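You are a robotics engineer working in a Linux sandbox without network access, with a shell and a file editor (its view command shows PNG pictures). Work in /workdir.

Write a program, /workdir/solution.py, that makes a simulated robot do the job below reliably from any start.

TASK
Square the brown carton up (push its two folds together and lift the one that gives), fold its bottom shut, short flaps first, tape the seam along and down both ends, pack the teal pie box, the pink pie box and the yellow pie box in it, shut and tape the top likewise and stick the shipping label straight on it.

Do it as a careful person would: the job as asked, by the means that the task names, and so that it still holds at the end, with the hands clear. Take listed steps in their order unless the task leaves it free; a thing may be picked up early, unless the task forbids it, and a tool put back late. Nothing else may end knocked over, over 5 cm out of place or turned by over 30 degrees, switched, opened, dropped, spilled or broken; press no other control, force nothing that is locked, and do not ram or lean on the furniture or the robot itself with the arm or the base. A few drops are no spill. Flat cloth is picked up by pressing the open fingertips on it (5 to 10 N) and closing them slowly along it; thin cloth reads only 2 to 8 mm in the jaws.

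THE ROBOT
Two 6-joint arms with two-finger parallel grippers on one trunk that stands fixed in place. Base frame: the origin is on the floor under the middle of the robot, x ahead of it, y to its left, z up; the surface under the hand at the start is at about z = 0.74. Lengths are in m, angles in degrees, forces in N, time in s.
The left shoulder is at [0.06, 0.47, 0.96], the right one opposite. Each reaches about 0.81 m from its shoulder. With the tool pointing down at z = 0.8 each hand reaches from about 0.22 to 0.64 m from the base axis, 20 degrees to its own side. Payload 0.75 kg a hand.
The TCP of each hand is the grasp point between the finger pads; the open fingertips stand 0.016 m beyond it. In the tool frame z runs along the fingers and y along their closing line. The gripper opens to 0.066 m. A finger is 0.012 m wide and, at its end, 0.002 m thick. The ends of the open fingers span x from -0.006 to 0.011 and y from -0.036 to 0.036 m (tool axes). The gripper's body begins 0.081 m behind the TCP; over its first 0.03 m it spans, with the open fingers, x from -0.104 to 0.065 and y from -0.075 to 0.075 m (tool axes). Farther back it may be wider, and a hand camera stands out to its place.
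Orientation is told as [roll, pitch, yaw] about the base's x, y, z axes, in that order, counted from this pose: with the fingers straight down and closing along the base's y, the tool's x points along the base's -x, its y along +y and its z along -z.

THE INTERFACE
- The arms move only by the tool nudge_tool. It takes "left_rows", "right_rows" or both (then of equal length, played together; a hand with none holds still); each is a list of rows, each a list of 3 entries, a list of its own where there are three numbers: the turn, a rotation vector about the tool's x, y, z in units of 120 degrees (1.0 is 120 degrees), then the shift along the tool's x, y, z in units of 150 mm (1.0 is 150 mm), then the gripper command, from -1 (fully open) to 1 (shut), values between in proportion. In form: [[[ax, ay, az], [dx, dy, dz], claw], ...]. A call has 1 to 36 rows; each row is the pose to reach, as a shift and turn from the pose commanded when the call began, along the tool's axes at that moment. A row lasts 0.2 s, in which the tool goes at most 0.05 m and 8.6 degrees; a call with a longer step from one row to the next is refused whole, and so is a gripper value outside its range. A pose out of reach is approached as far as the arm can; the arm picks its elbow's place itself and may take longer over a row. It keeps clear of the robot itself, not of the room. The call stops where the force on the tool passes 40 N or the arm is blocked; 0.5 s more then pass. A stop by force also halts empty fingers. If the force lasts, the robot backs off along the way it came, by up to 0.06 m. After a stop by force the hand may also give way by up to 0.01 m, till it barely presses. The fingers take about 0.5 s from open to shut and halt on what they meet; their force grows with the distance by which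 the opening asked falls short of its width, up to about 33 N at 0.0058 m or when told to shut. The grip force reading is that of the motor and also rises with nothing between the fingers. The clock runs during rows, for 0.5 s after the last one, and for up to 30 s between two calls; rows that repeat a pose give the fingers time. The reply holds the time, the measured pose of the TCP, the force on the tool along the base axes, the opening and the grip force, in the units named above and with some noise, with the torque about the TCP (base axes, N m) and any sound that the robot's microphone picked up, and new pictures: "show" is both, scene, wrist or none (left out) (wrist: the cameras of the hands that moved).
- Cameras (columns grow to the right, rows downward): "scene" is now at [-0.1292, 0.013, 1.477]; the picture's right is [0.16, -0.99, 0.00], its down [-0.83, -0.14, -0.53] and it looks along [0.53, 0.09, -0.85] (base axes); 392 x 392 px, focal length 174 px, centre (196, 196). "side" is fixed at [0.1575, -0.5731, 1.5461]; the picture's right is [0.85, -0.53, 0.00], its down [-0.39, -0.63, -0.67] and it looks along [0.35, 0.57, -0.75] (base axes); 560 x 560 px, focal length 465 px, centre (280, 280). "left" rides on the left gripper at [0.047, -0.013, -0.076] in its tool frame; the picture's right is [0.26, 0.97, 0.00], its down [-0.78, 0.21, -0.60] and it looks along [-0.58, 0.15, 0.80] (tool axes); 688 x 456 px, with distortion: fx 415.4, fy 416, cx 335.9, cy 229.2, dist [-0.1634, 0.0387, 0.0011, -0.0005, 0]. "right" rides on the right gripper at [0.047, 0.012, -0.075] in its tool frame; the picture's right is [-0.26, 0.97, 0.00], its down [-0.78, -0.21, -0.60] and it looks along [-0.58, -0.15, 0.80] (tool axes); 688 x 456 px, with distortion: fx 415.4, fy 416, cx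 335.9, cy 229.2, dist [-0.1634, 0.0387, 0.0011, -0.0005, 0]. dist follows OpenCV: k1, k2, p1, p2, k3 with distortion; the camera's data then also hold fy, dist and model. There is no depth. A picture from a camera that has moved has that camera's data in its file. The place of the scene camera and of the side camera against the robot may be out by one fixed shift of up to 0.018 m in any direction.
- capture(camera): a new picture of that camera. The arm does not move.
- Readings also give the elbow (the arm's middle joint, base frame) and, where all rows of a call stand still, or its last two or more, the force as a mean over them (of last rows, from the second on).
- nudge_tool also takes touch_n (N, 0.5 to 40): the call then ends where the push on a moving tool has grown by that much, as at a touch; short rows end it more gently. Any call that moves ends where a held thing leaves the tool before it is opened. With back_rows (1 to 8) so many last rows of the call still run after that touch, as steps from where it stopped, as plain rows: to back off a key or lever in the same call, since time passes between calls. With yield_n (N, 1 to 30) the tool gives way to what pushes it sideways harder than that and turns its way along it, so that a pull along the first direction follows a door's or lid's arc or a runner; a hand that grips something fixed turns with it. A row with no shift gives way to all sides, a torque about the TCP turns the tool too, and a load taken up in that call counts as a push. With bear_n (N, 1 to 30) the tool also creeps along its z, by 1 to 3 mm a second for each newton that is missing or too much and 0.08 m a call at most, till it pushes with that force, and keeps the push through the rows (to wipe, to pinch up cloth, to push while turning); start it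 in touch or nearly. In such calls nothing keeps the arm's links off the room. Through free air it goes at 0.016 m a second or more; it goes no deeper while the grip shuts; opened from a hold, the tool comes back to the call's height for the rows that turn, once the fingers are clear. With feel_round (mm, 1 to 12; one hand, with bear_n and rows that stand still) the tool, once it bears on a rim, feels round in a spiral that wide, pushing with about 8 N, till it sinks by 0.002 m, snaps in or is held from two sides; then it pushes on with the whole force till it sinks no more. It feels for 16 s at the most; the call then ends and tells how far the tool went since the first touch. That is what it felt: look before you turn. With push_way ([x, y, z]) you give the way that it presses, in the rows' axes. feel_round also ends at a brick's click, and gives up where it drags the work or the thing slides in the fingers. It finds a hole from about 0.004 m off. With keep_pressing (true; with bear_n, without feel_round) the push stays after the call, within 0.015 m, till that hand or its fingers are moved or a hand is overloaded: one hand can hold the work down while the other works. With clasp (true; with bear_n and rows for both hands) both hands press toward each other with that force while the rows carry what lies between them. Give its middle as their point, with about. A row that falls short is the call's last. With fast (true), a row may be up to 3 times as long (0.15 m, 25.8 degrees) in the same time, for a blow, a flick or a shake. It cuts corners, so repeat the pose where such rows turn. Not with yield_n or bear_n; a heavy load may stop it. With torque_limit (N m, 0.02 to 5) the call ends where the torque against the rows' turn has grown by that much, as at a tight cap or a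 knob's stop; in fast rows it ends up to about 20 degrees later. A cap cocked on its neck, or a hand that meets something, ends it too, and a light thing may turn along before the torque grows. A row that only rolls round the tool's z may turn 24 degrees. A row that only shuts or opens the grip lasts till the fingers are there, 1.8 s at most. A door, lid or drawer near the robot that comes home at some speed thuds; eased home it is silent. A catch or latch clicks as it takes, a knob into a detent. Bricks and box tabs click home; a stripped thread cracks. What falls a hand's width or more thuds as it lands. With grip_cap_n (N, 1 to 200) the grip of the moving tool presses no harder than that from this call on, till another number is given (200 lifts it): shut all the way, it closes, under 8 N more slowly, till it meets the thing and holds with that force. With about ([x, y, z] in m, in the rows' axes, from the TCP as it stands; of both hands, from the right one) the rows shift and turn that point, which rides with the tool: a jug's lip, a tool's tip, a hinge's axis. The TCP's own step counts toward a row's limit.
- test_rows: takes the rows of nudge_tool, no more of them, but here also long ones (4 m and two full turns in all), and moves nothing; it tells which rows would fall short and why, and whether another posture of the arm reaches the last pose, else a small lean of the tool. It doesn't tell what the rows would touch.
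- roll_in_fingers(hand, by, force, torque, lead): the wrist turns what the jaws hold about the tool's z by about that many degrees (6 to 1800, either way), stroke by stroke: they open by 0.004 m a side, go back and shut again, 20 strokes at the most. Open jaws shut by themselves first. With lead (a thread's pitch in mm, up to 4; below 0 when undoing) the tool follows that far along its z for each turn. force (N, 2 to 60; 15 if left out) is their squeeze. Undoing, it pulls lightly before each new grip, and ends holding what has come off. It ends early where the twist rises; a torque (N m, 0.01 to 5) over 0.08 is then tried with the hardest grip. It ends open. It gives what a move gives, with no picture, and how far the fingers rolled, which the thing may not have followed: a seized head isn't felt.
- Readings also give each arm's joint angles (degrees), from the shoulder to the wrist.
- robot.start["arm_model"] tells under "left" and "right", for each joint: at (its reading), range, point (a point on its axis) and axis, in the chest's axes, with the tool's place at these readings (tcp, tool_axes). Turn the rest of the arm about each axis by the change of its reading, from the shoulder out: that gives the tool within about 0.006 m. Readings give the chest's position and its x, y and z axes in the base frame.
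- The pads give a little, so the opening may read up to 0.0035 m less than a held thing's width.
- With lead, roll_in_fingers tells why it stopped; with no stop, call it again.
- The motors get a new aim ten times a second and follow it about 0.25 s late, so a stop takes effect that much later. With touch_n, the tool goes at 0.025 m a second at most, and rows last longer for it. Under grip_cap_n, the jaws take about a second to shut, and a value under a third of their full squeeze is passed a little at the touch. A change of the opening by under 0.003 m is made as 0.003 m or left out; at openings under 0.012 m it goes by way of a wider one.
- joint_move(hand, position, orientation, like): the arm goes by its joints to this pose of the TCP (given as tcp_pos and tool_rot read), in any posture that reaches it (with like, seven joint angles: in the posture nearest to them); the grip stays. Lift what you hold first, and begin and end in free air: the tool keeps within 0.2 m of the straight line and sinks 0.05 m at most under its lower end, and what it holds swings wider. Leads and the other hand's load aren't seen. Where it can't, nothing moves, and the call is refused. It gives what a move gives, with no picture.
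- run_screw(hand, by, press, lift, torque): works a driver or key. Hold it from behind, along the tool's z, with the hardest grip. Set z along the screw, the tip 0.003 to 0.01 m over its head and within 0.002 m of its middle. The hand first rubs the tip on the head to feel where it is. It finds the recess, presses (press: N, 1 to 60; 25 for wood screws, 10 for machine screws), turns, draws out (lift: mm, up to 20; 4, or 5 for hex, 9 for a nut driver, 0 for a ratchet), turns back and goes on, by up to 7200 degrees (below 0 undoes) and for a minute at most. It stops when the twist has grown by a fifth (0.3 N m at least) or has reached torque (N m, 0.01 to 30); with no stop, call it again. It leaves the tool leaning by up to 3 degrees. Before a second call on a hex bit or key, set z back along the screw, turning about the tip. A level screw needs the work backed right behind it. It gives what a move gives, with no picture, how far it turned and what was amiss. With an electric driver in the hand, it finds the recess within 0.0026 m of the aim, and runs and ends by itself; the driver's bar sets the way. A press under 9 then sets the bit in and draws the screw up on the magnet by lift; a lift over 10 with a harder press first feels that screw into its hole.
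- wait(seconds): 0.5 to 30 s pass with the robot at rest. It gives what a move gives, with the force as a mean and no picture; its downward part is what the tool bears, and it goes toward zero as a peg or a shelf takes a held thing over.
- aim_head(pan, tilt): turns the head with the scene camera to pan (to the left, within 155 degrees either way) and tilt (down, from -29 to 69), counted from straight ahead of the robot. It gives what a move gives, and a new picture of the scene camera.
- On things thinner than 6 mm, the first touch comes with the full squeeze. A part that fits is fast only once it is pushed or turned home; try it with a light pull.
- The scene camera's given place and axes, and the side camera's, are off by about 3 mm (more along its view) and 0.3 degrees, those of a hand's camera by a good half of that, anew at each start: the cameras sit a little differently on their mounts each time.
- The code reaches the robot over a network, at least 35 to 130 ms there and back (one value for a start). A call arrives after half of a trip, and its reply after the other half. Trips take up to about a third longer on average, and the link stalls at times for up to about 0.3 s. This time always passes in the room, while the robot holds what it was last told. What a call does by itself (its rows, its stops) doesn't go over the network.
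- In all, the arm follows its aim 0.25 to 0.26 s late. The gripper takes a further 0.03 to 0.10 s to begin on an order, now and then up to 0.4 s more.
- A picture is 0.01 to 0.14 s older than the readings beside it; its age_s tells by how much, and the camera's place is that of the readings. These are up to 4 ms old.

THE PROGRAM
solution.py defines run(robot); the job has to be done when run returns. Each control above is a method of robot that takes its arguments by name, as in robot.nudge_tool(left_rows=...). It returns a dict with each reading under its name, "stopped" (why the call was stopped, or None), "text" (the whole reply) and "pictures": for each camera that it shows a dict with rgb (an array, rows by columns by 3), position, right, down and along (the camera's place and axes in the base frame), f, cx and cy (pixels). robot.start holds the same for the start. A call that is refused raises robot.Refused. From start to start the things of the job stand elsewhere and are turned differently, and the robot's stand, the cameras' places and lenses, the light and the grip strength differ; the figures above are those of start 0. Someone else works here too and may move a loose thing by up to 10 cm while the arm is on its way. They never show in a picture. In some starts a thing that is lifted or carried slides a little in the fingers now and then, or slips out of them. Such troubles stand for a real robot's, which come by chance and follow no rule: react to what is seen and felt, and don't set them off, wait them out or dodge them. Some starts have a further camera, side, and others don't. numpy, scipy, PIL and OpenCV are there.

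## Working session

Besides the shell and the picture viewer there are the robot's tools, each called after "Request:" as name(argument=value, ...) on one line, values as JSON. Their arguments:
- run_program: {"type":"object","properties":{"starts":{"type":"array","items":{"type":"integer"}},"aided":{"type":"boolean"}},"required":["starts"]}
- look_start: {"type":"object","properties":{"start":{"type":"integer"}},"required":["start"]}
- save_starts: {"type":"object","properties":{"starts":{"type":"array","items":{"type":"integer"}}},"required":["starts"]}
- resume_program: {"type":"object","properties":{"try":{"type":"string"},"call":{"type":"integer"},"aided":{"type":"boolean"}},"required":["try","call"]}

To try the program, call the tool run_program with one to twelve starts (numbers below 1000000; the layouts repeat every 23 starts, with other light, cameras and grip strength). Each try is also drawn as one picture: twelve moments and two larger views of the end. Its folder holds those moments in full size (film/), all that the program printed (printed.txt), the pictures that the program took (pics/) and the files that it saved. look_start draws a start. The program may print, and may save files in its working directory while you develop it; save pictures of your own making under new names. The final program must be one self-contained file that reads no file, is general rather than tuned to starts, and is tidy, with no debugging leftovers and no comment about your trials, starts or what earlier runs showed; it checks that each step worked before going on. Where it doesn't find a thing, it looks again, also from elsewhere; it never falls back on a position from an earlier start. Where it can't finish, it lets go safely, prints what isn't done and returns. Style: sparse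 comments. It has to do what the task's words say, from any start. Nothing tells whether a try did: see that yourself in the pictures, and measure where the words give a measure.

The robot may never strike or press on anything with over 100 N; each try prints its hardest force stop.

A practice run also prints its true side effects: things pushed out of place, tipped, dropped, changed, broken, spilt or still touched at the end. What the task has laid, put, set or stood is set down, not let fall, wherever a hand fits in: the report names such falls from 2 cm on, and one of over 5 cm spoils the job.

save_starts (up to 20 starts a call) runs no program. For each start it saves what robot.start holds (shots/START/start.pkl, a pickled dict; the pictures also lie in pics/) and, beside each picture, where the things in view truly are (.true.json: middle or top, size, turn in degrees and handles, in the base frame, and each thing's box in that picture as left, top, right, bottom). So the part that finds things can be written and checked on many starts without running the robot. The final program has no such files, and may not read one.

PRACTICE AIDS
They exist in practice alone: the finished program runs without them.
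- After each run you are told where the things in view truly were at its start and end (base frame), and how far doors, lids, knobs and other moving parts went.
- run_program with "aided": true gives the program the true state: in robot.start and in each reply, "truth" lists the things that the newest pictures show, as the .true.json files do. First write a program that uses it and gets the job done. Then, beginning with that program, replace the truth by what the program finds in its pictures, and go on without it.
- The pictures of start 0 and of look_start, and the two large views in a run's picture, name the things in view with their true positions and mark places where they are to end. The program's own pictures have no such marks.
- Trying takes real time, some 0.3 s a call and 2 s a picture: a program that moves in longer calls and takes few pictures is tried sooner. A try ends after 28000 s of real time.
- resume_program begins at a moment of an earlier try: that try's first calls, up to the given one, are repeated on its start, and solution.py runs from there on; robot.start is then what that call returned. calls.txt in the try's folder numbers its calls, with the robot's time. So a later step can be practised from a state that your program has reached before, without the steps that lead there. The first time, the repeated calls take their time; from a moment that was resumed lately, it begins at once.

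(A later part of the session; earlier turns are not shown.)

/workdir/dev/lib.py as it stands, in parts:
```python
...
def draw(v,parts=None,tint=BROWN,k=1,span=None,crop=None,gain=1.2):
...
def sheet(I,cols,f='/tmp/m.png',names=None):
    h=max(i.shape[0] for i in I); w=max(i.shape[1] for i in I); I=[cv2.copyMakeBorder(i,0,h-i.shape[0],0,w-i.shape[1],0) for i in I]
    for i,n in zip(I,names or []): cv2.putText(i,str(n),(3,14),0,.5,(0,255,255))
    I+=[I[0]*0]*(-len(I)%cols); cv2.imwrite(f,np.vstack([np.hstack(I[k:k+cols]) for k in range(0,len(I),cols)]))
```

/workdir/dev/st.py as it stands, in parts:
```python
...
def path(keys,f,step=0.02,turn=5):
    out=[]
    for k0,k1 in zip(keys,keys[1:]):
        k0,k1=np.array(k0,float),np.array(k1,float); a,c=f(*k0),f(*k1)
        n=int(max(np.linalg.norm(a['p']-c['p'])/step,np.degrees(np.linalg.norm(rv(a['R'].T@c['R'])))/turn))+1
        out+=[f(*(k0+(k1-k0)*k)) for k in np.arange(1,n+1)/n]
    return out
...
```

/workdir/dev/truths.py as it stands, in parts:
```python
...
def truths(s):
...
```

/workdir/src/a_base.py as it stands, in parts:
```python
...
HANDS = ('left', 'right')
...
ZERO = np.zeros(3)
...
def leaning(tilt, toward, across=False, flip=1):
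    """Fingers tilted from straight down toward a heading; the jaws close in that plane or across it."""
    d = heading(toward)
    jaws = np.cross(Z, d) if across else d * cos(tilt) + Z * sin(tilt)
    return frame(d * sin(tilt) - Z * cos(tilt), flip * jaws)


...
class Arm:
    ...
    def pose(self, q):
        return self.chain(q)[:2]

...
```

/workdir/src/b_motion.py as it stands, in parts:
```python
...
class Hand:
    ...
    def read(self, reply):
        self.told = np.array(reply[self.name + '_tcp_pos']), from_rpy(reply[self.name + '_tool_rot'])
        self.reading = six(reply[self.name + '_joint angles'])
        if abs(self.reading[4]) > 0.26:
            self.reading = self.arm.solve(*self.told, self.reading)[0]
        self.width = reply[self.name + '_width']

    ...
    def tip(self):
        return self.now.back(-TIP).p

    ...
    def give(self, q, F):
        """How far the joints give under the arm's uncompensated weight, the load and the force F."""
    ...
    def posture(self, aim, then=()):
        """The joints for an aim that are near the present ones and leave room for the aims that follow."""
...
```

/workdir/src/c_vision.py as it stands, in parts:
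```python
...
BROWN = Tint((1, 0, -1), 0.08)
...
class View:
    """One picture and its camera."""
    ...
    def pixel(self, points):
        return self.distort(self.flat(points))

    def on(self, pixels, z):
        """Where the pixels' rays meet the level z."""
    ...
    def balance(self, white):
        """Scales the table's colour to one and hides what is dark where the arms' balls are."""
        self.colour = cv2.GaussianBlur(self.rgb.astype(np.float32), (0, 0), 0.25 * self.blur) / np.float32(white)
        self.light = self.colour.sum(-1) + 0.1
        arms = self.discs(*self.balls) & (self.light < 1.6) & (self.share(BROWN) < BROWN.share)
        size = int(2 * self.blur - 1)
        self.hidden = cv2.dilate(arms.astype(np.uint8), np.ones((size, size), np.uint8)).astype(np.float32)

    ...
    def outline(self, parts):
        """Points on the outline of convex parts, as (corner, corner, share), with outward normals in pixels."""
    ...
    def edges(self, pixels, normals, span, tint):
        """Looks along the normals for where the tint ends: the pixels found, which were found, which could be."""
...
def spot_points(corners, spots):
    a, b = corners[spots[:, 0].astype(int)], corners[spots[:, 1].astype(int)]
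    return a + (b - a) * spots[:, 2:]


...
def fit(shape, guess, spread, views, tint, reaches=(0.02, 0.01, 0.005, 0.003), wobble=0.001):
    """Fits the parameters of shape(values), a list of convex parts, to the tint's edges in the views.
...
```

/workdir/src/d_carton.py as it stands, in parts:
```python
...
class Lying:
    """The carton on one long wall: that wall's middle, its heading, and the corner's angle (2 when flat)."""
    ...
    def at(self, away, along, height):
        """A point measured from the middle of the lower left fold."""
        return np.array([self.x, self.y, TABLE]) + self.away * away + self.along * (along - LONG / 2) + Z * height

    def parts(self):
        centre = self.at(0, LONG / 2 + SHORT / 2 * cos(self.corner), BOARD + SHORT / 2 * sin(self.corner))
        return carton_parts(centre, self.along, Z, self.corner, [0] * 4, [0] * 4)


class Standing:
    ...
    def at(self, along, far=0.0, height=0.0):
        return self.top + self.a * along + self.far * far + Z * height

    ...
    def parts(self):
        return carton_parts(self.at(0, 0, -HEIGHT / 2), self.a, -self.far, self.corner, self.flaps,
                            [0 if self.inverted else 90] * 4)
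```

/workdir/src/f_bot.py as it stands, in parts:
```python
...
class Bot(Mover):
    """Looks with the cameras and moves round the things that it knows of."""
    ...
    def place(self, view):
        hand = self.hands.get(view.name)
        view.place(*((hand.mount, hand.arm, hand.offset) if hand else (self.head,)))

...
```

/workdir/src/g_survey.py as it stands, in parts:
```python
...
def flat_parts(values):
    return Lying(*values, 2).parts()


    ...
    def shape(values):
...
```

Request:
run_program(starts=[0,2,9,17], aided=true)

```text
start 0: the program ran to its end; ended at 92 s after 60 calls; force stops 0; side effects: none; picture: runs/066_start0/film.png
truly, at the start (base frame, m): brown carton middle [0.454, -0.076, 0.742], turned -101.0 degrees; pie box middle [0.452, 0.135, 0.762], turned 7.0 degrees; brown carton inside top [0.41, -0.068, 0.818], turned -101.0 degrees; pie box middle [0.441, 0.214, 0.762], turned 7.0 degrees; pie box middle [0.431, 0.294, 0.762], turned 7.0 degrees; shipping label middle [0.629, 0.208, 0.815], turned -119.0 degrees; brown carton left bottom flap middle [0.376, -0.031, 0.748], turned to 0.0 degrees (shut 90.0, open 0.0); brown carton front bottom flap middle [0.367, -0.06, 0.742], turned to 0.0 degrees (shut 90.0, open 0.0); order tray middle [0.441, 0.214, 0.745], turned -83.0 degrees; brown carton back bottom flap middle [0.339, -0.208, 0.751], turned to 0.0 degrees (shut 90.0, open 0.0); brown carton left wall middle [0.46, -0.047, 0.748], turned to 2.0 degrees (shut 90.0, open 0.0); label feeder middle [0.652, 0.196, 0.777], turned -119.0 degrees; brown carton right bottom flap middle [0.338, -0.238, 0.744], turned to -0.0 degrees (shut 90.0, open 0.0); brown carton back wall middle [0.427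, -0.224, 0.751], turned to 178.0 degrees (shut 90.0, open 0.0); brown carton left top flap middle [0.543, -0.062, 0.748], turned to 0.0 degrees (shut 90.0, open 0.0); brown carton right wall middle [0.421, -0.254, 0.744], turned to 2.0 degrees (shut 90.0, open 0.0)
truly, at the end (base frame, m): brown carton middle [0.454, -0.076, 0.742], turned -101.0 degrees; pie box middle [0.452, 0.135, 0.762], turned 7.0 degrees; brown carton inside top [0.41, -0.068, 0.818], turned -101.0 degrees; pie box middle [0.441, 0.214, 0.762], turned 7.0 degrees; pie box middle [0.431, 0.294, 0.762], turned 7.0 degrees; shipping label middle [0.629, 0.208, 0.815], turned -119.0 degrees; red tape gun middle [0.533, -0.495, 0.773], turned 24.0 degrees; tool tray middle [0.534, -0.495, 0.745], turned -66.0 degrees; brown carton right top flap middle [0.505, -0.269, 0.744], turned to -0.0 degrees (shut 90.0, open 0.0); brown carton back top flap middle [0.514, -0.24, 0.751], turned to 0.0 degrees (shut 90.0, open 0.0); brown carton right wall middle [0.421, -0.254, 0.744], turned to 2.0 degrees (shut 90.0, open 0.0); brown carton back wall middle [0.427, -0.224, 0.751], turned to 178.0 degrees (shut 90.0, open 0.0); brown carton right bottom flap middle [0.338, -0.238, 0.744], turned to -0.0 degrees (shut 90.0, open 0.0); order tray middle [0.441, 0.214, 0.745], turned -83.0 degrees; brown carton back bottom flap middle [0.339, -0.208, 0.751], turned to 0.0 degrees (shut 90.0, open 0.0)
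truly, parts that move: brown carton left bottom flap turns from 90 (shut) to 0 (open) degrees: 0 at the start, 0 to 0 on the way, 0 at the end; brown carton front bottom flap turns from 90 (shut) to 0 (open) degrees: 0 at the start, 0 to 0 on the way, 0 at the end; brown carton back bottom flap turns from 90 (shut) to 0 (open) degrees: 0 at the start, 0 to 0 on the way, 0 at the end; brown carton left wall turns from 90 (shut) to 0 (open) degrees: 2 at the start, 2 to 2 on the way, 2 at the end; brown carton right bottom flap turns from 90 (shut) to 0 (open) degrees: -0 at the start, -0 to -0 on the way, -0 at the end; brown carton back wall turns from 90 (shut) to 0 (open) degrees: 178 at the start, 178 to 178 on the way, 178 at the end; brown carton left top flap turns from 90 (shut) to 0 (open) degrees: 0 at the start, 0 to 0 on the way, 0 at the end; brown carton right wall turns from 90 (shut) to 0 (open) degrees: 2 at the start, 2 to 2 on the way, 2 at the end

start 2: the program ran to its end; ended at 96 s after 61 calls; force stops 0; side effects: none; picture: runs/066_start2/film.png
truly, at the start (base frame, m): brown carton middle [0.515, -0.115, 0.742], turned -90.0 degrees; pie box middle [0.532, 0.221, 0.762], turned 88.0 degrees; brown carton inside top [0.47, -0.115, 0.818], turned -90.0 degrees; pie box middle [0.452, 0.223, 0.762], turned 88.0 degrees; pie box middle [0.372, 0.225, 0.762], turned 88.0 degrees; shipping label middle [0.67, 0.11, 0.815], turned -90.0 degrees; brown carton left bottom flap middle [0.43, -0.085, 0.748], turned to 0.0 degrees (shut 90.0, open 0.0); brown carton front bottom flap middle [0.426, -0.115, 0.742], turned to 0.0 degrees (shut 90.0, open 0.0); brown carton left wall middle [0.515, -0.085, 0.748], turned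 to 2.0 degrees (shut 90.0, open 0.0); brown carton back bottom flap middle [0.426, -0.265, 0.751], turned to 0.0 degrees (shut 90.0, open 0.0); brown carton left top flap middle [0.6, -0.085, 0.748], turned to 0.0 degrees (shut 90.0, open 0.0); brown carton back wall middle [0.515, -0.265, 0.751], turned to 178.0 degrees (shut 90.0, open 0.0); brown carton front top flap middle [0.604, -0.115, 0.742], turned to 0.0 degrees (shut 90.0, open 0.0); order tray middle [0.452, 0.223, 0.745], turned -2.0 degrees; brown carton back top flap middle [0.604, -0.265, 0.751], turned to 0.0 degrees (shut 90.0, open 0.0); label feeder middle [0.696, 0.11, 0.777], turned -90.0 degrees
truly, at the end (base frame, m): brown carton middle [0.515, -0.115, 0.742], turned -90.0 degrees; pie box middle [0.532, 0.221, 0.762], turned 88.0 degrees; brown carton inside top [0.47, -0.115, 0.818], turned -90.0 degrees; pie box middle [0.452, 0.223, 0.762], turned 88.0 degrees; pie box middle [0.372, 0.225, 0.762], turned 88.0 degrees; shipping label middle [0.67, 0.11, 0.815], turned -90.0 degrees; red tape gun middle [0.549, -0.52, 0.773], turned 0.0 degrees; tool tray middle [0.55, -0.52, 0.745], turned -90.0 degrees; brown carton right wall middle [0.515, -0.295, 0.744], turned to 2.0 degrees (shut 90.0, open 0.0); brown carton right bottom flap middle [0.43, -0.295, 0.744], turned to -0.0 degrees (shut 90.0, open 0.0); brown carton back wall middle [0.515, -0.265, 0.751], turned to 178.0 degrees (shut 90.0, open 0.0); brown carton back bottom flap middle [0.426, -0.265, 0.751], turned to 0.0 degrees (shut 90.0, open 0.0); brown carton back top flap middle [0.604, -0.265, 0.751], turned to 0.0 degrees (shut 90.0, open 0.0); order tray middle [0.452, 0.223, 0.745], turned -2.0 degrees
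truly, parts that move: brown carton left bottom flap turns from 90 (shut) to 0 (open) degrees: 0 at the start, 0 to 0 on the way, 0 at the end; brown carton front bottom flap turns from 90 (shut) to 0 (open) degrees: 0 at the start, 0 to 0 on the way, 0 at the end; brown carton left wall turns from 90 (shut) to 0 (open) degrees: 2 at the start, 2 to 2 on the way, 2 at the end; brown carton back bottom flap turns from 90 (shut) to 0 (open) degrees: 0 at the start, 0 to 0 on the way, 0 at the end; brown carton left top flap turns from 90 (shut) to 0 (open) degrees: 0 at the start, 0 to 0 on the way, 0 at the end; brown carton back wall turns from 90 (shut) to 0 (open) degrees: 178 at the start, 178 to 178 on the way, 178 at the end; brown carton front top flap turns from 90 (shut) to 0 (open) degrees: 0 at the start, 0 to 0 on the way, 0 at the end; brown carton back top flap turns from 90 (shut) to 0 (open) degrees: 0 at the start, 0 to 0 on the way, 0 at the end

start 9: the program ran to its end; ended at 96 s after 60 calls; force stops 0; side effects: none; picture: runs/066_start9/film.png
truly, at the start (base frame, m): brown carton middle [0.429, -0.1, 0.742], turned -103.0 degrees; pie box middle [0.448, 0.114, 0.762], turned -2.0 degrees; brown carton inside top [0.386, -0.09, 0.818], turned -103.0 degrees; pie box middle [0.451, 0.194, 0.762], turned -2.0 degrees; pie box middle [0.453, 0.274, 0.762], turned -2.0 degrees; shipping label middle [0.67, 0.162, 0.815], turned -119.0 degrees; brown carton front bottom flap middle [0.343, -0.08, 0.742], turned to 0.0 degrees (shut 90.0, open 0.0); brown carton left bottom flap middle [0.353, -0.052, 0.748], turned to 0.0 degrees (shut 90.0, open 0.0); order tray middle [0.451, 0.194, 0.745], turned -92.0 degrees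; brown carton back bottom flap middle [0.309, -0.226, 0.751], turned to 0.0 degrees (shut 90.0, open 0.0); brown carton left wall middle [0.436, -0.071, 0.748], turned to 2.0 degrees (shut 90.0, open 0.0); brown carton back wall middle [0.395, -0.246, 0.751], turned to 178.0 degrees (shut 90.0, open 0.0); brown carton left top flap middle [0.519, -0.09, 0.748], turned to 0.0 degrees (shut 90.0, open 0.0); brown carton front top flap middle [0.516, -0.12, 0.742], turned to 0.0 degrees (shut 90.0, open 0.0); brown carton back top flap middle [0.482, -0.266, 0.751], turned to 0.0 degrees (shut 90.0, open 0.0); label feeder middle [0.692, 0.149, 0.777], turned -119.0 degrees
truly, at the end (base frame, m): brown carton middle [0.429, -0.1, 0.742], turned -103.0 degrees; pie box middle [0.448, 0.114, 0.762], turned -2.0 degrees; brown carton inside top [0.386, -0.09, 0.818], turned -103.0 degrees; pie box middle [0.451, 0.194, 0.762], turned -2.0 degrees; pie box middle [0.453, 0.274, 0.762], turned -2.0 degrees; shipping label middle [0.67, 0.162, 0.815], turned -119.0 degrees; red tape gun middle [0.528, -0.482, 0.773], turned -12.0 degrees; tool tray middle [0.528, -0.482, 0.745], turned -102.0 degrees; brown carton right top flap middle [0.471, -0.295, 0.744], turned to -0.0 degrees (shut 90.0, open 0.0); brown carton back top flap middle [0.482, -0.266, 0.751], turned to 0.0 degrees (shut 90.0, open 0.0); brown carton back wall middle [0.395, -0.246, 0.751], turned to 178.0 degrees (shut 90.0, open 0.0); brown carton back bottom flap middle [0.309, -0.226, 0.751], turned to 0.0 degrees (shut 90.0, open 0.0); order tray middle [0.451, 0.194, 0.745], turned -92.0 degrees
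truly, parts that move: brown carton front bottom flap turns from 90 (shut) to 0 (open) degrees: 0 at the start, 0 to 0 on the way, 0 at the end; brown carton left bottom flap turns from 90 (shut) to 0 (open) degrees: 0 at the start, 0 to 0 on the way, 0 at the end; brown carton back bottom flap turns from 90 (shut) to 0 (open) degrees: 0 at the start, 0 to 0 on the way, 0 at the end; brown carton left wall turns from 90 (shut) to 0 (open) degrees: 2 at the start, 2 to 2 on the way, 2 at the end; brown carton back wall turns from 90 (shut) to 0 (open) degrees: 178 at the start, 178 to 178 on the way, 178 at the end; brown carton left top flap turns from 90 (shut) to 0 (open) degrees: 0 at the start, 0 to 0 on the way, 0 at the end; brown carton front top flap turns from 90 (shut) to 0 (open) degrees: 0 at the start, 0 to 0 on the way, 0 at the end; brown carton back top flap turns from 90 (shut) to 0 (open) degrees: 0 at the start, 0 to 0 on the way, 0 at the end

start 17: the program ran to its end; ended at 92 s after 60 calls; force stops 0; side effects: none; picture: runs/066_start17/film.png
truly, at the start (base frame, m): brown carton middle [0.454, -0.095, 0.742], turned -94.0 degrees; pie box middle [0.512, 0.239, 0.762], turned 83.0 degrees; brown carton inside top [0.409, -0.092, 0.818], turned -94.0 degrees; pie box middle [0.432, 0.248, 0.762], turned 83.0 degrees; pie box middle [0.353, 0.257, 0.762], turned 83.0 degrees; shipping label middle [0.615, 0.063, 0.815], turned -91.0 degrees; brown carton left bottom flap middle [0.371, -0.059, 0.748], turned to 0.0 degrees (shut 90.0, open 0.0); brown carton front bottom flap middle [0.365, -0.089, 0.742], turned to 0.0 degrees (shut 90.0, open 0.0); brown carton left wall middle [0.456, -0.065, 0.748],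 turned to 2.0 degrees (shut 90.0, open 0.0); order tray middle [0.432, 0.248, 0.745], turned -7.0 degrees; brown carton back bottom flap middle [0.356, -0.239, 0.751], turned to 0.0 degrees (shut 90.0, open 0.0); brown carton left top flap middle [0.541, -0.07, 0.748], turned to 0.0 degrees (shut 90.0, open 0.0); brown carton back wall middle [0.444, -0.244, 0.751], turned to 178.0 degrees (shut 90.0, open 0.0); brown carton front top flap middle [0.543, -0.1, 0.742], turned to 0.0 degrees (shut 90.0, open 0.0); brown carton right bottom flap middle [0.358, -0.269, 0.744], turned to -0.0 degrees (shut 90.0, open 0.0); brown carton right wall middle [0.442, -0.275, 0.744], turned to 2.0 degrees (shut 90.0, open 0.0)
truly, at the end (base frame, m): brown carton middle [0.454, -0.095, 0.742], turned -94.0 degrees; pie box middle [0.512, 0.239, 0.762], turned 83.0 degrees; brown carton inside top [0.409, -0.092, 0.818], turned -94.0 degrees; pie box middle [0.432, 0.248, 0.762], turned 83.0 degrees; pie box middle [0.353, 0.257, 0.762], turned 83.0 degrees; shipping label middle [0.615, 0.063, 0.815], turned -91.0 degrees; red tape gun middle [0.486, -0.505, 0.773], turned -21.0 degrees; tool tray middle [0.486, -0.506, 0.745], turned -111.0 degrees; brown carton right top flap middle [0.527, -0.28, 0.744], turned to -0.0 degrees (shut 90.0, open 0.0); brown carton right wall middle [0.442, -0.275, 0.744], turned to 2.0 degrees (shut 90.0, open 0.0); brown carton back top flap middle [0.533, -0.25, 0.751], turned to 0.0 degrees (shut 90.0, open 0.0); brown carton back wall middle [0.444, -0.244, 0.751], turned to 178.0 degrees (shut 90.0, open 0.0); brown carton right bottom flap middle [0.358, -0.269, 0.744], turned to -0.0 degrees (shut 90.0, open 0.0); order tray middle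 [0.432, 0.248, 0.745], turned -7.0 degrees; brown carton back bottom flap middle [0.356, -0.239, 0.751], turned to 0.0 degrees (shut 90.0, open 0.0); leaflet middle [0.805, -0.26, 0.873], turned -89.0 degrees
truly, parts that move: brown carton left bottom flap turns from 90 (shut) to 0 (open) degrees: 0 at the start, 0 to 0 on the way, 0 at the end; brown carton front bottom flap turns from 90 (shut) to 0 (open) degrees: 0 at the start, 0 to 0 on the way, 0 at the end; brown carton left wall turns from 90 (shut) to 0 (open) degrees: 2 at the start, 2 to 2 on the way, 2 at the end; brown carton back bottom flap turns from 90 (shut) to 0 (open) degrees: 0 at the start, 0 to 0 on the way, 0 at the end; brown carton left top flap turns from 90 (shut) to 0 (open) degrees: 0 at the start, 0 to 0 on the way, 0 at the end; brown carton back wall turns from 90 (shut) to 0 (open) degrees: 178 at the start, 178 to 178 on the way, 178 at the end; brown carton front top flap turns from 90 (shut) to 0 (open) degrees: 0 at the start, 0 to 0 on the way, 0 at the end; brown carton right bottom flap turns from 90 (shut) to 0 (open) degrees: -0 at the start, -0 to -0 on the way, -0 at the end
```

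```bash
cd /workdir && for s in 0 2 9 17; do sed 's/  */ /g; s/\[ /[/g' runs/066_start$s/log.txt | cut -c1-200; done
```

```text
c6 fit s [0.4711 -0.076 -100.7233] sd [0.0016 0.0014 0.4253] match 1.00 n 282 0.0s
c51 fit s [0.471 -0.0759 -100.7067] sd [0.0016 0.0014 0.4258] match 1.00 n 281 0.0s
c51 fit sslllllllrrrrrrr [0.4511 -0.075 -100.0587 0.0024 0.0154 -0.0053 -0.0002 -0.0013] sd match 0.97 n 1854 3.6s
c51 truth ([0.454, -0.076, 0.742], -101.0) edge 0.27400000000000013 head [0.0024 0.0154 -0.0053 -0.0002 -0.0013 -0.0039]
c51 left [-0.32 0.4 -0.52 0.26 2.26 -0.11] [-0.1 2.7 -2.5 -1.4 -5.1 -3.8]
c51 right [0.15 0.32 -0.39 0.52 0.78 -1.68] [0. 1.1 1. -1.4 2.3 1.3]
c51 KEEP cal real 84
c6 fit s [0.5308 -0.1161 -89.9314] sd [0.0018 0.0014 0.5148] match 0.98 n 276 0.0s
c52 fit s [0.5306 -0.1162 -89.8666] sd [0.0019 0.0014 0.5132] match 0.98 n 278 0.1s
c52 fit sslllllllrrrrrrr [0.5156 -0.112 -90.0494 -0.0025 0.0103 -0.0169 0.0021 -0.0003] sd match 0.93 n 1730 3.3s
c52 truth ([0.515, -0.115, 0.742], -90.0) edge 0.3220000000000002 head [-0.0025 0.0103 -0.0169 0.0021 -0.0003 0.0007]
c52 left [0.81 1.33 -1.08 -4.56 1.94 -0.83] [-0.1 3.7 -5. 1.5 0.5 0.5]
c52 right [-1.44 -0.24 0.22 4.47 -0.45 -0. ] [0.1 -1.2 2.3 -5.6 0.9 0.7]
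c52 KEEP cal real 84
c6 fit s [0.4248 -0.1025 -103.0422] sd [0.0014 0.0013 0.4224] match 0.90 n 252 0.0s
c51 fit s [0.4249 -0.1026 -103.1038] sd [0.0014 0.0013 0.4218] match 0.90 n 252 0.1s
c51 fit sslllllllrrrrrrr [0.4251 -0.1014 -103.2256 -0.0013 0.0032 -0.001 0.0039 0.0005] sd match 0.94 n 1621 3.2s
c51 truth ([0.429, -0.1, 0.742], -103.0) edge 0.27000000000000013 head [-0.0013 0.0032 -0.001 0.0039 0.0005 0.0011]
c51 left [1.01 0.86 -0.81 -2.08 0.46 1.82] [-0.1 1.9 -0.1 -0.2 0.1 -0.3]
c51 right [-0.14 0.08 0.09 -0.14 1.27 -1.84] [0.2 -0.6 0.9 -3.6 -2.7 -2.4]
c51 KEEP cal real 85
c6 fit s [0.4609 -0.0876 -93.4103] sd [0.0017 0.0014 0.4818] match 0.98 n 278 0.0s
c51 fit s [0.4607 -0.0875 -93.38 ] sd [0.0017 0.0014 0.4819] match 0.99 n 279 0.0s
c51 fit sslllllllrrrrrrr [0.4606 -0.091 -93.4664 0.0033 0.0022 -0.0039 0.0038 -0.0001] sd match 0.96 n 1890 3.7s
c51 truth ([0.454, -0.095, 0.742], -94.0) edge 0.28200000000000014 head [0.0033 0.0022 -0.0039 0.0038 -0.0001 0.0003]
c51 left [-1.44 0.12 -0.01 2.34 -0.53 -0.51] [1.5 0. 0.1 -4.7 0.4 0.1]
c51 right [-1.21 -0.16 -0.01 4.15 -1.89 2.5 ] [1.4 -0. -0. -3.5 -2.1 -1.3]
c51 KEEP cal real 83
```

```bash
cd /workdir && cat >> dev/lib.py <<'EOF'

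def load(run,pat=''):
    V=[]
    for f in sorted(glob.glob('/workdir/runs/%s/v/*%s*.pkl'%(run,pat))):
        d=pickle.load(open(f,'rb')); v=View.__new__(View); v.__dict__.update(d['view']); v.rgb=cv2.imdecode(v.rgb,1); v.hidden=np.zeros(v.rgb.shape[:2],np.float32); v.truth=d['truth']; v.file=os.path.basename(f); v.carton=d['carton']; v.white=d['white']
        if v.name in v.white: v.balance(v.white[v.name])
        V.append(v)
    return V
def unpack_state(o):
    if isinstance(o, tuple) and len(o) == 3 and isinstance(o[0], str) and o[0] == '@':
        c = globals()[o[1]]; x = c.__new__(c); x.__dict__.update(unpack_state(o[2])); return x
    if isinstance(o, dict): return {k: unpack_state(v) for k, v in o.items()}
    return o
def state(run,name):
    n,d=pickle.load(open('/workdir/runs/%s/%s.state'%(run,name),'rb')); bot=Bot.__new__(Bot); bot.__dict__.update(unpack_state(d)); bot.left,bot.right=bot.hands['left'],bot.hands['right']; return bot
def resid(v,parts,tint=BROWN,span=3):
    sp,n=v.outline(parts); px=v.pixel(spot_points(np.concatenate(parts),sp)); m,g,o=v.edges(px,n,span,tint); r=((m-px)*n).sum(1); return r[g],g.sum(),(g|o).sum()
EOF
cat > /tmp/t5.py <<'EOF'
exec(open('/workdir/dev/lib.py').read())
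run=sys.argv[1]; bot=state(run,'cal'); V=load(run,'cal'); I=[]
for v in V:
    v.balance(bot.white[v.name]); bot.place(v); P=bot.carton.parts(); r,g,o=resid(v,P); print(v.file,g,o,'mean %.2f rms %.2f'%(np.median(r),np.sqrt(np.mean(r**2))))
    if v.name!='scene': I.append(cv2.resize(draw(v,P),None,fx=.55,fy=.55,interpolation=cv2.INTER_AREA))
sheet(I,4)
EOF
python3 /tmp/t5.py 066_start17
```

```text
0006_cal_scene.pkl 279 283 mean -0.05 rms 0.21
0009_cal_left.pkl 133 139 mean -0.14 rms 0.80
0012_cal_left.pkl 108 112 mean -0.04 rms 0.94
0015_cal_left.pkl 75 75 mean 0.34 rms 0.80
0018_cal_left.pkl 88 88 mean 0.28 rms 0.55
0021_cal_left.pkl 115 115 mean -0.20 rms 0.80
0024_cal_left.pkl 96 96 mean -0.31 rms 0.60
0027_cal_left.pkl 183 183 mean 0.11 rms 0.64
0031_cal_right.pkl 107 107 mean 0.07 rms 0.61
0034_cal_right.pkl 59 59 mean -0.28 rms 0.67
0037_cal_right.pkl 73 73 mean -0.34 rms 0.70
0040_cal_right.pkl 94 95 mean 0.24 rms 1.37
0043_cal_right.pkl 105 105 mean -0.11 rms 0.27
0046_cal_right.pkl 94 94 mean -0.22 rms 0.87
0049_cal_right.pkl 68 68 mean -0.23 rms 0.31
0051_cal_scene.pkl 279 283 mean -0.04 rms 0.23
```

View /tmp/m.png

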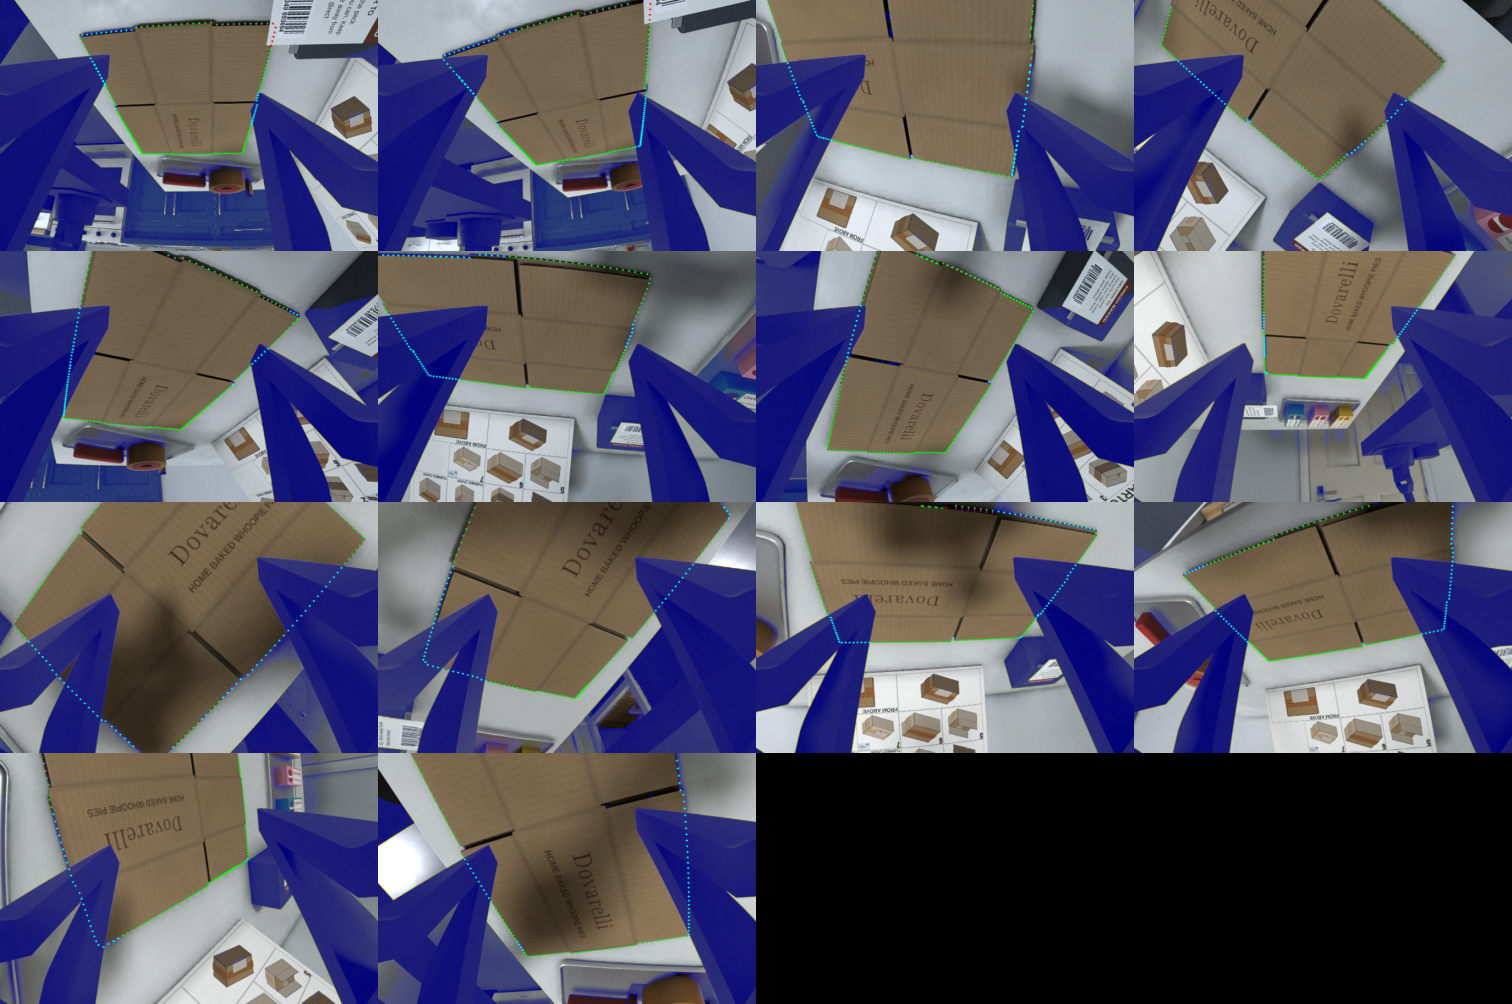

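```bash
cd /workdir && cat > /tmp/t6.py <<'EOF'
exec(open('/workdir/dev/lib.py').read())
# residuals in mm along the outline, drawn in the carton's frame, for all views of several runs
I=[]
for run in sys.argv[1:]:
    bot=state(run,'cal'); V=load(run,'cal'); C=bot.carton; P=C.parts(); im=np.full((900,640,3),255,np.uint8)
    for v in V:
        if v.name=='scene': continue
        v.balance(bot.white[v.name]); bot.place(v); sp,n=v.outline(P); X3=spot_points(np.concatenate(P),sp); px=v.pixel(X3); m,g,o=v.edges(px,n,4,BROWN)
        for x,mm,gg in zip(X3,m,g):
            if not gg: continue
            y=v.on(mm,x[2]); y=x+(y-x)*15; f=lambda p:(int(320+(p-C.at(0,0,0))@C.away*2000),int(90+(p-C.at(0,0,0))@C.along*2000))
            cv2.circle(im,f(y),1,(255,0,0) if v.name=='left' else (0,0,255),-1); cv2.circle(im,f(x),1,(0,0,0),-1)
    I.append(cv2.resize(im,None,fx=.6,fy=.6,interpolation=cv2.INTER_AREA))
sheet(I,4)
EOF
python3 /tmp/t6.py 066_start0 066_start2 066_start9 066_start17
```

```text
(no output)
```

View /tmp/m.png

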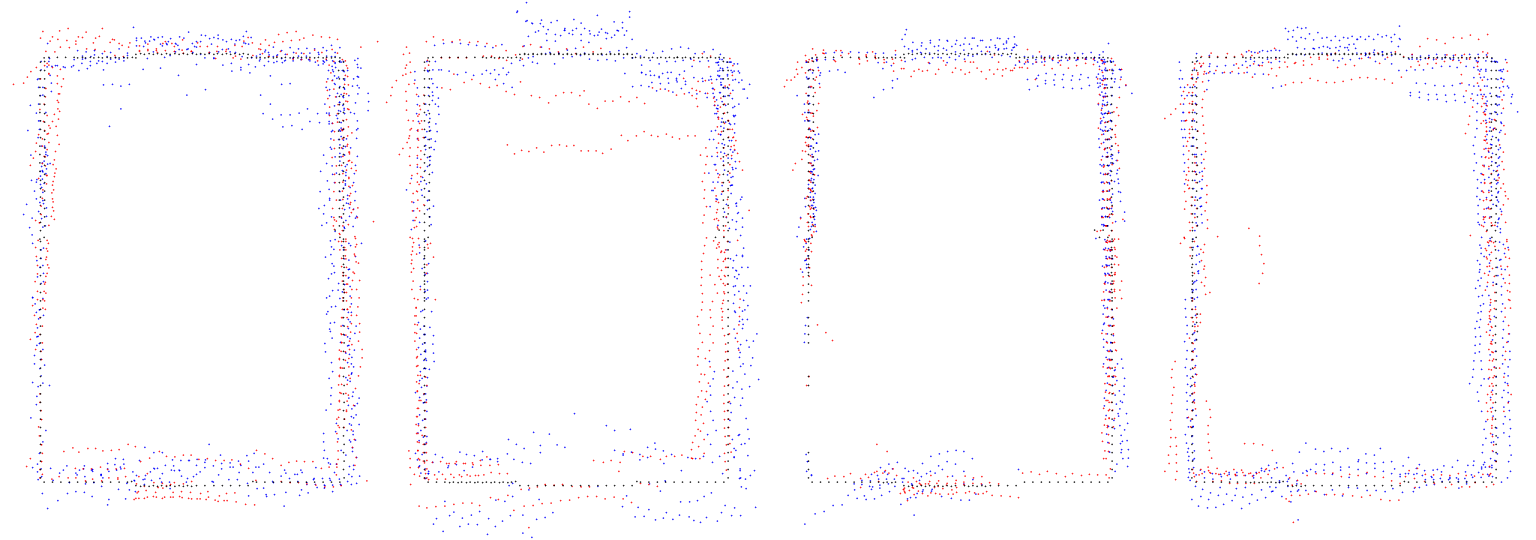

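```bash
cd /workdir && cat > /tmp/t7.py <<'EOF'
exec(open('/workdir/dev/lib.py').read())
def true_flat(s):
    T=truths(s); M={'brown carton':(0,.105),'brown carton left wall':(0,.075),'brown carton back wall':(0,.255),'brown carton right wall':(0,.285),'brown carton front bottom flap':(-.0885,.105),'brown carton back bottom flap':(-.0885,.255),'brown carton left bottom flap':(-.0845,.075),'brown carton right bottom flap':(-.0845,.285),'brown carton front top flap':(.0885,.105),'brown carton back top flap':(.0885,.255),'brown carton left top flap':(.0845,.075)}
    from scipy.optimize import least_squares
    t=T['brown carton'][0]; return least_squares(lambda x:np.concatenate([Lying(*x,2).at(*m,0)[:2]-T[k][0]['centre'][:2] for k,m in M.items() if k in T]),[*t['centre'][:2],t['yaw']]).x
def mount(shift, turn): return np.r_[[shift] * 3, np.radians([turn] * 3)]
def solve(bot,views,place,sd,wob=0.0003,reaches=(0.012, 0.006, 0.003, 0.002),flex=0):
    def shape(values):
        bot.head = values[3:9]
        for hand, own in zip(bot.hands.values(), values[9:].reshape(2, -1)): hand.offset, hand.mount, hand.flex = own[:6], own[6:12], own[12:]
        for v in views:
            h=bot.hands.get(v.name)
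            if h: v.place(h.mount,h.arm,h.offset+(np.r_[0,h.flex,0]*v.g if flex else 0))
            else: v.place(bot.head)
        return flat_parts(values[:3])
    for v in views:
        if v.name in HANDS: v.g=bot.hands[v.name].give(v.reading,ZERO)
    arm = np.r_[np.radians([1, 0.5, 0.5, 2, 2, 2]), mount(0.002, 0.2),[flex]*4*(flex>0)]
    f=fit(shape,np.r_[place,np.zeros(6+2*len(arm))],np.r_[sd,mount(.012,.3),arm,arm],views,BROWN,(0.045,0.025)+reaches,wob); shape(f.values); bot.carton=Lying(*f.values[:3],2)
    R=[resid(v,bot.carton.parts())[0] for v in views if v.name!='scene']; r=np.concatenate(R); return f,np.sqrt(np.mean(np.minimum(r**2,4))),[round(float(np.sqrt(np.mean(x**2))),1) for x in R]
POSES={'left':[tip(np.array([.33,-.095,.745]),leaning(48,-3,False,-1)),tip(np.array([.36,-.06,.92]),leaning(45,-30,True)),tip(np.array([.45,.2,.77]),leaning(7,0,True))],'right':[tip(np.array([.4,-.33,.745]),leaning(45,90)),tip(np.array([.4,-.2,.96]),leaning(0,0,True)),tip(np.array([.45,-.49,.77]),leaning(25,0,True))]}
def rel(bot,Q):
    C=bot.carton; return np.array([(bot.hands[h].arm.pose(q+bot.hands[h].offset+(np.r_[0,bot.hands[h].flex,0]*bot.hands[h].give(q,ZERO) if len(bot.hands[h].flex) else 0))[0]-C.at(0,0,0))@C.axes for h,q in Q])
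if __name__=='__main__':
  for s in map(int,sys.argv[1:]):
    run='066_start%d'%s; bot=state(run,'cal'); V=load(run,'cal'); [v.balance(bot.white[v.name]) for v in V]; tf=true_flat(s); Q=[(h,bot.hands[h].posture(a)) for h in POSES for a in POSES[h]]; base=None
    for tag,k in (('truth',dict(sd=[3e-4,3e-4,.1])),('free',dict(sd=[.02,.02,3])),('flex',dict(sd=[.02,.02,3],flex=1.0))):
        f,r,R=solve(bot,V,tf,**k); P=rel(bot,Q); base=P if base is None else base
        print(s,tag,((f.values[:3]-tf)*[1e3,1e3,1]).round(1),'rms %.2f'%r,*[np.degrees(h.offset).round(1) for h in bot.hands.values()],*[h.flex.round(1) for h in bot.hands.values() if len(h.flex)])
        print('     ',*((P-base)*1e3).round(1)) if tag!='truth' else print('     ',R)
EOF
python3 /tmp/t7.py 0 2 9 17 | sed 's/  */ /g; s/\[ /[/g'
```

```text
0 truth [-0.6 -0. 0.1] rms 0.64 [-0.4 0.5 -0.9 0.3 2.3 -0.6] [-0.1 0.3 -0.4 0.5 0.8 -1.7]
 [1.4, 1.3, 0.6, 0.7, 1.1, 0.5, 0.8, 0.2, 0.6, 0.3, 0.7, 0.2, 0.5, 0.8]
0 free [-3. 1.4 0.5] rms 0.58 [-0.3 0.4 -0.5 0.3 2.3 -0.1] [0.2 0.3 -0.4 0.5 0.8 -1.7]
 [0.9 0.6 -0.6] [1. 0.2 -1.1] [2.1 -0.5 -0.5] [-0.2 0.5 -0.2] [0.2 0.5 -0.4] [-0.3 0.5 -0.4]
0 flex [-2.7 1.1 0.5] rms 0.54 [-0.3 0.1 -0.4 0.3 2.2 -0.2] [0.1 0.4 -0.4 0.5 0.9 -1.7] [-0.3 0.4 0.2 -0.9] [0.1 0.3 -0.5 0.1]
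 [0.9 0.9 -1.4] [1.1 0.3 -0.9] [2.1 -0.3 -0.5] [-0.2 0.6 0.1] [0.3 0.6 0.3] [-0.2 0.5 -0.3]
2 truth [0.4 0.7 -0.1] rms 0.81 [0.9 1.4 -1.3 -4.5 1.9 -0.8] [-1.6 -0.3 0.4 4.5 -0.5 -0.1]
 [0.8, 0.9, 0.7, 1.2, 1.1, 0.8, 0.6, 0.5, 0.5, 1.1, 0.8, 0.7, 1.3, 0.6]
2 free [0.6 3. -0. ] rms 0.79 [0.8 1.3 -1.1 -4.6 1.9 -0.8] [-1.4 -0.2 0.2 4.5 -0.5 -0. ]
 [0.7 -1.1 -0.5] [0.6 -0.8 -0.8] [-0.5 -0.7 -0.4] [0.4 -1.3 0.1] [-0.5 -0.9 0.5] [0.8 -1.2 0.3]
2 flex [1.7 4.1 -0.1] rms 0.71 [0.7 1.3 -0.5 -4.6 2. -1. ] [-1.4 0.3 0.2 4.5 -0.5 0.2] [-0. 1.4 -0.1 -0.6] [0.1 0.7 1.5 1.1]
 [0.7 -1.9 -0.8] [0.6 -1.5 -0.6] [-2. -0.6 -0.9] [-1.1 -1.7 -1.9] [-0.4 -0.6 -1.3] [0.7 -2.3 -1.7]
9 truth [-1.3 -0.8 -0.1] rms 0.65 [0.8 0.9 -0.9 -2.1 0.4 1.6] [-0.3 0.2 -0.3 -0.1 1.4 -2.1]
 [0.9, 0.9, 0.3, 0.2, 0.6, 0.4, 0.5, 1.0, 0.4, 0.6, 0.9, 0.6, 0.7, 0.9]
9 free [-4.1 -1.4 -0.2] rms 0.49 [1. 0.9 -0.8 -2.1 0.5 1.8] [-0.1 0.1 0.1 -0.1 1.3 -1.8]
 [0.4 -0.2 -0.4] [0.6 -0.2 -0.5] [1.2 -0.4 -0.3] [-0.1 1.7 -0.3] [0.6 1.1 -1.2] [0.4 2.1 -0.7]
9 flex [-3.8 -1.2 -0.2] rms 0.48 [1. 0.8 -0.6 -2.1 0.5 1.8] [-0.1 0.2 0.1 -0.1 1.2 -1.8] [-0.2 0.9 0.3 -0.1] [0.1 -0.1 0.5 0.4]
 [0.6 -0.2 -1.8] [1.1 -0.5 -0.9] [1. -0.3 -1.1] [-0.3 1.4 -0.6] [0.6 0.9 -1.6] [0.4 1.7 -0.9]
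17 truth [1.9 1.1 0.2] rms 0.82 [-1. 0.1 0.1 2.3 -0.6 -0.1] [-1. -0.2 0.6 4.1 -2. 2.6]
 [0.8, 0.9, 0.7, 0.5, 0.8, 0.6, 0.6, 1.0, 0.9, 1.4, 1.8, 0.9, 0.9, 1.0]
17 free [6.6 3.7 0.2] rms 0.61 [-1.4 0.1 -0. 2.3 -0.5 -0.5] [-1.2 -0.2 -0. 4.2 -1.9 2.5]
 [-0.3 -1. 0.3] [-0.4 -0.5 0.4] [-2. 0. 0.3] [-0.4 -3.7 1.6] [-2.2 -2.5 2.9] [-1.1 -4.1 2.1]
17 flex [7.2 4.1 0.2] rms 0.60 [-1.5 -0. -0.1 2.3 -0.6 -0.6] [-1.2 0.1 -0.1 4.1 -2. 2.5] [-0.2 0.1 0.5 -0. ] [0.1 -0.1 0.6 0.5]
 [-0. -0.8 -0.7] [-0.2 -0.9 -0.1] [-2. -0. -0.2] [-0.8 -4. 1. ] [-2.2 -2.6 2.3] [-1. -4.7 1.6]
```

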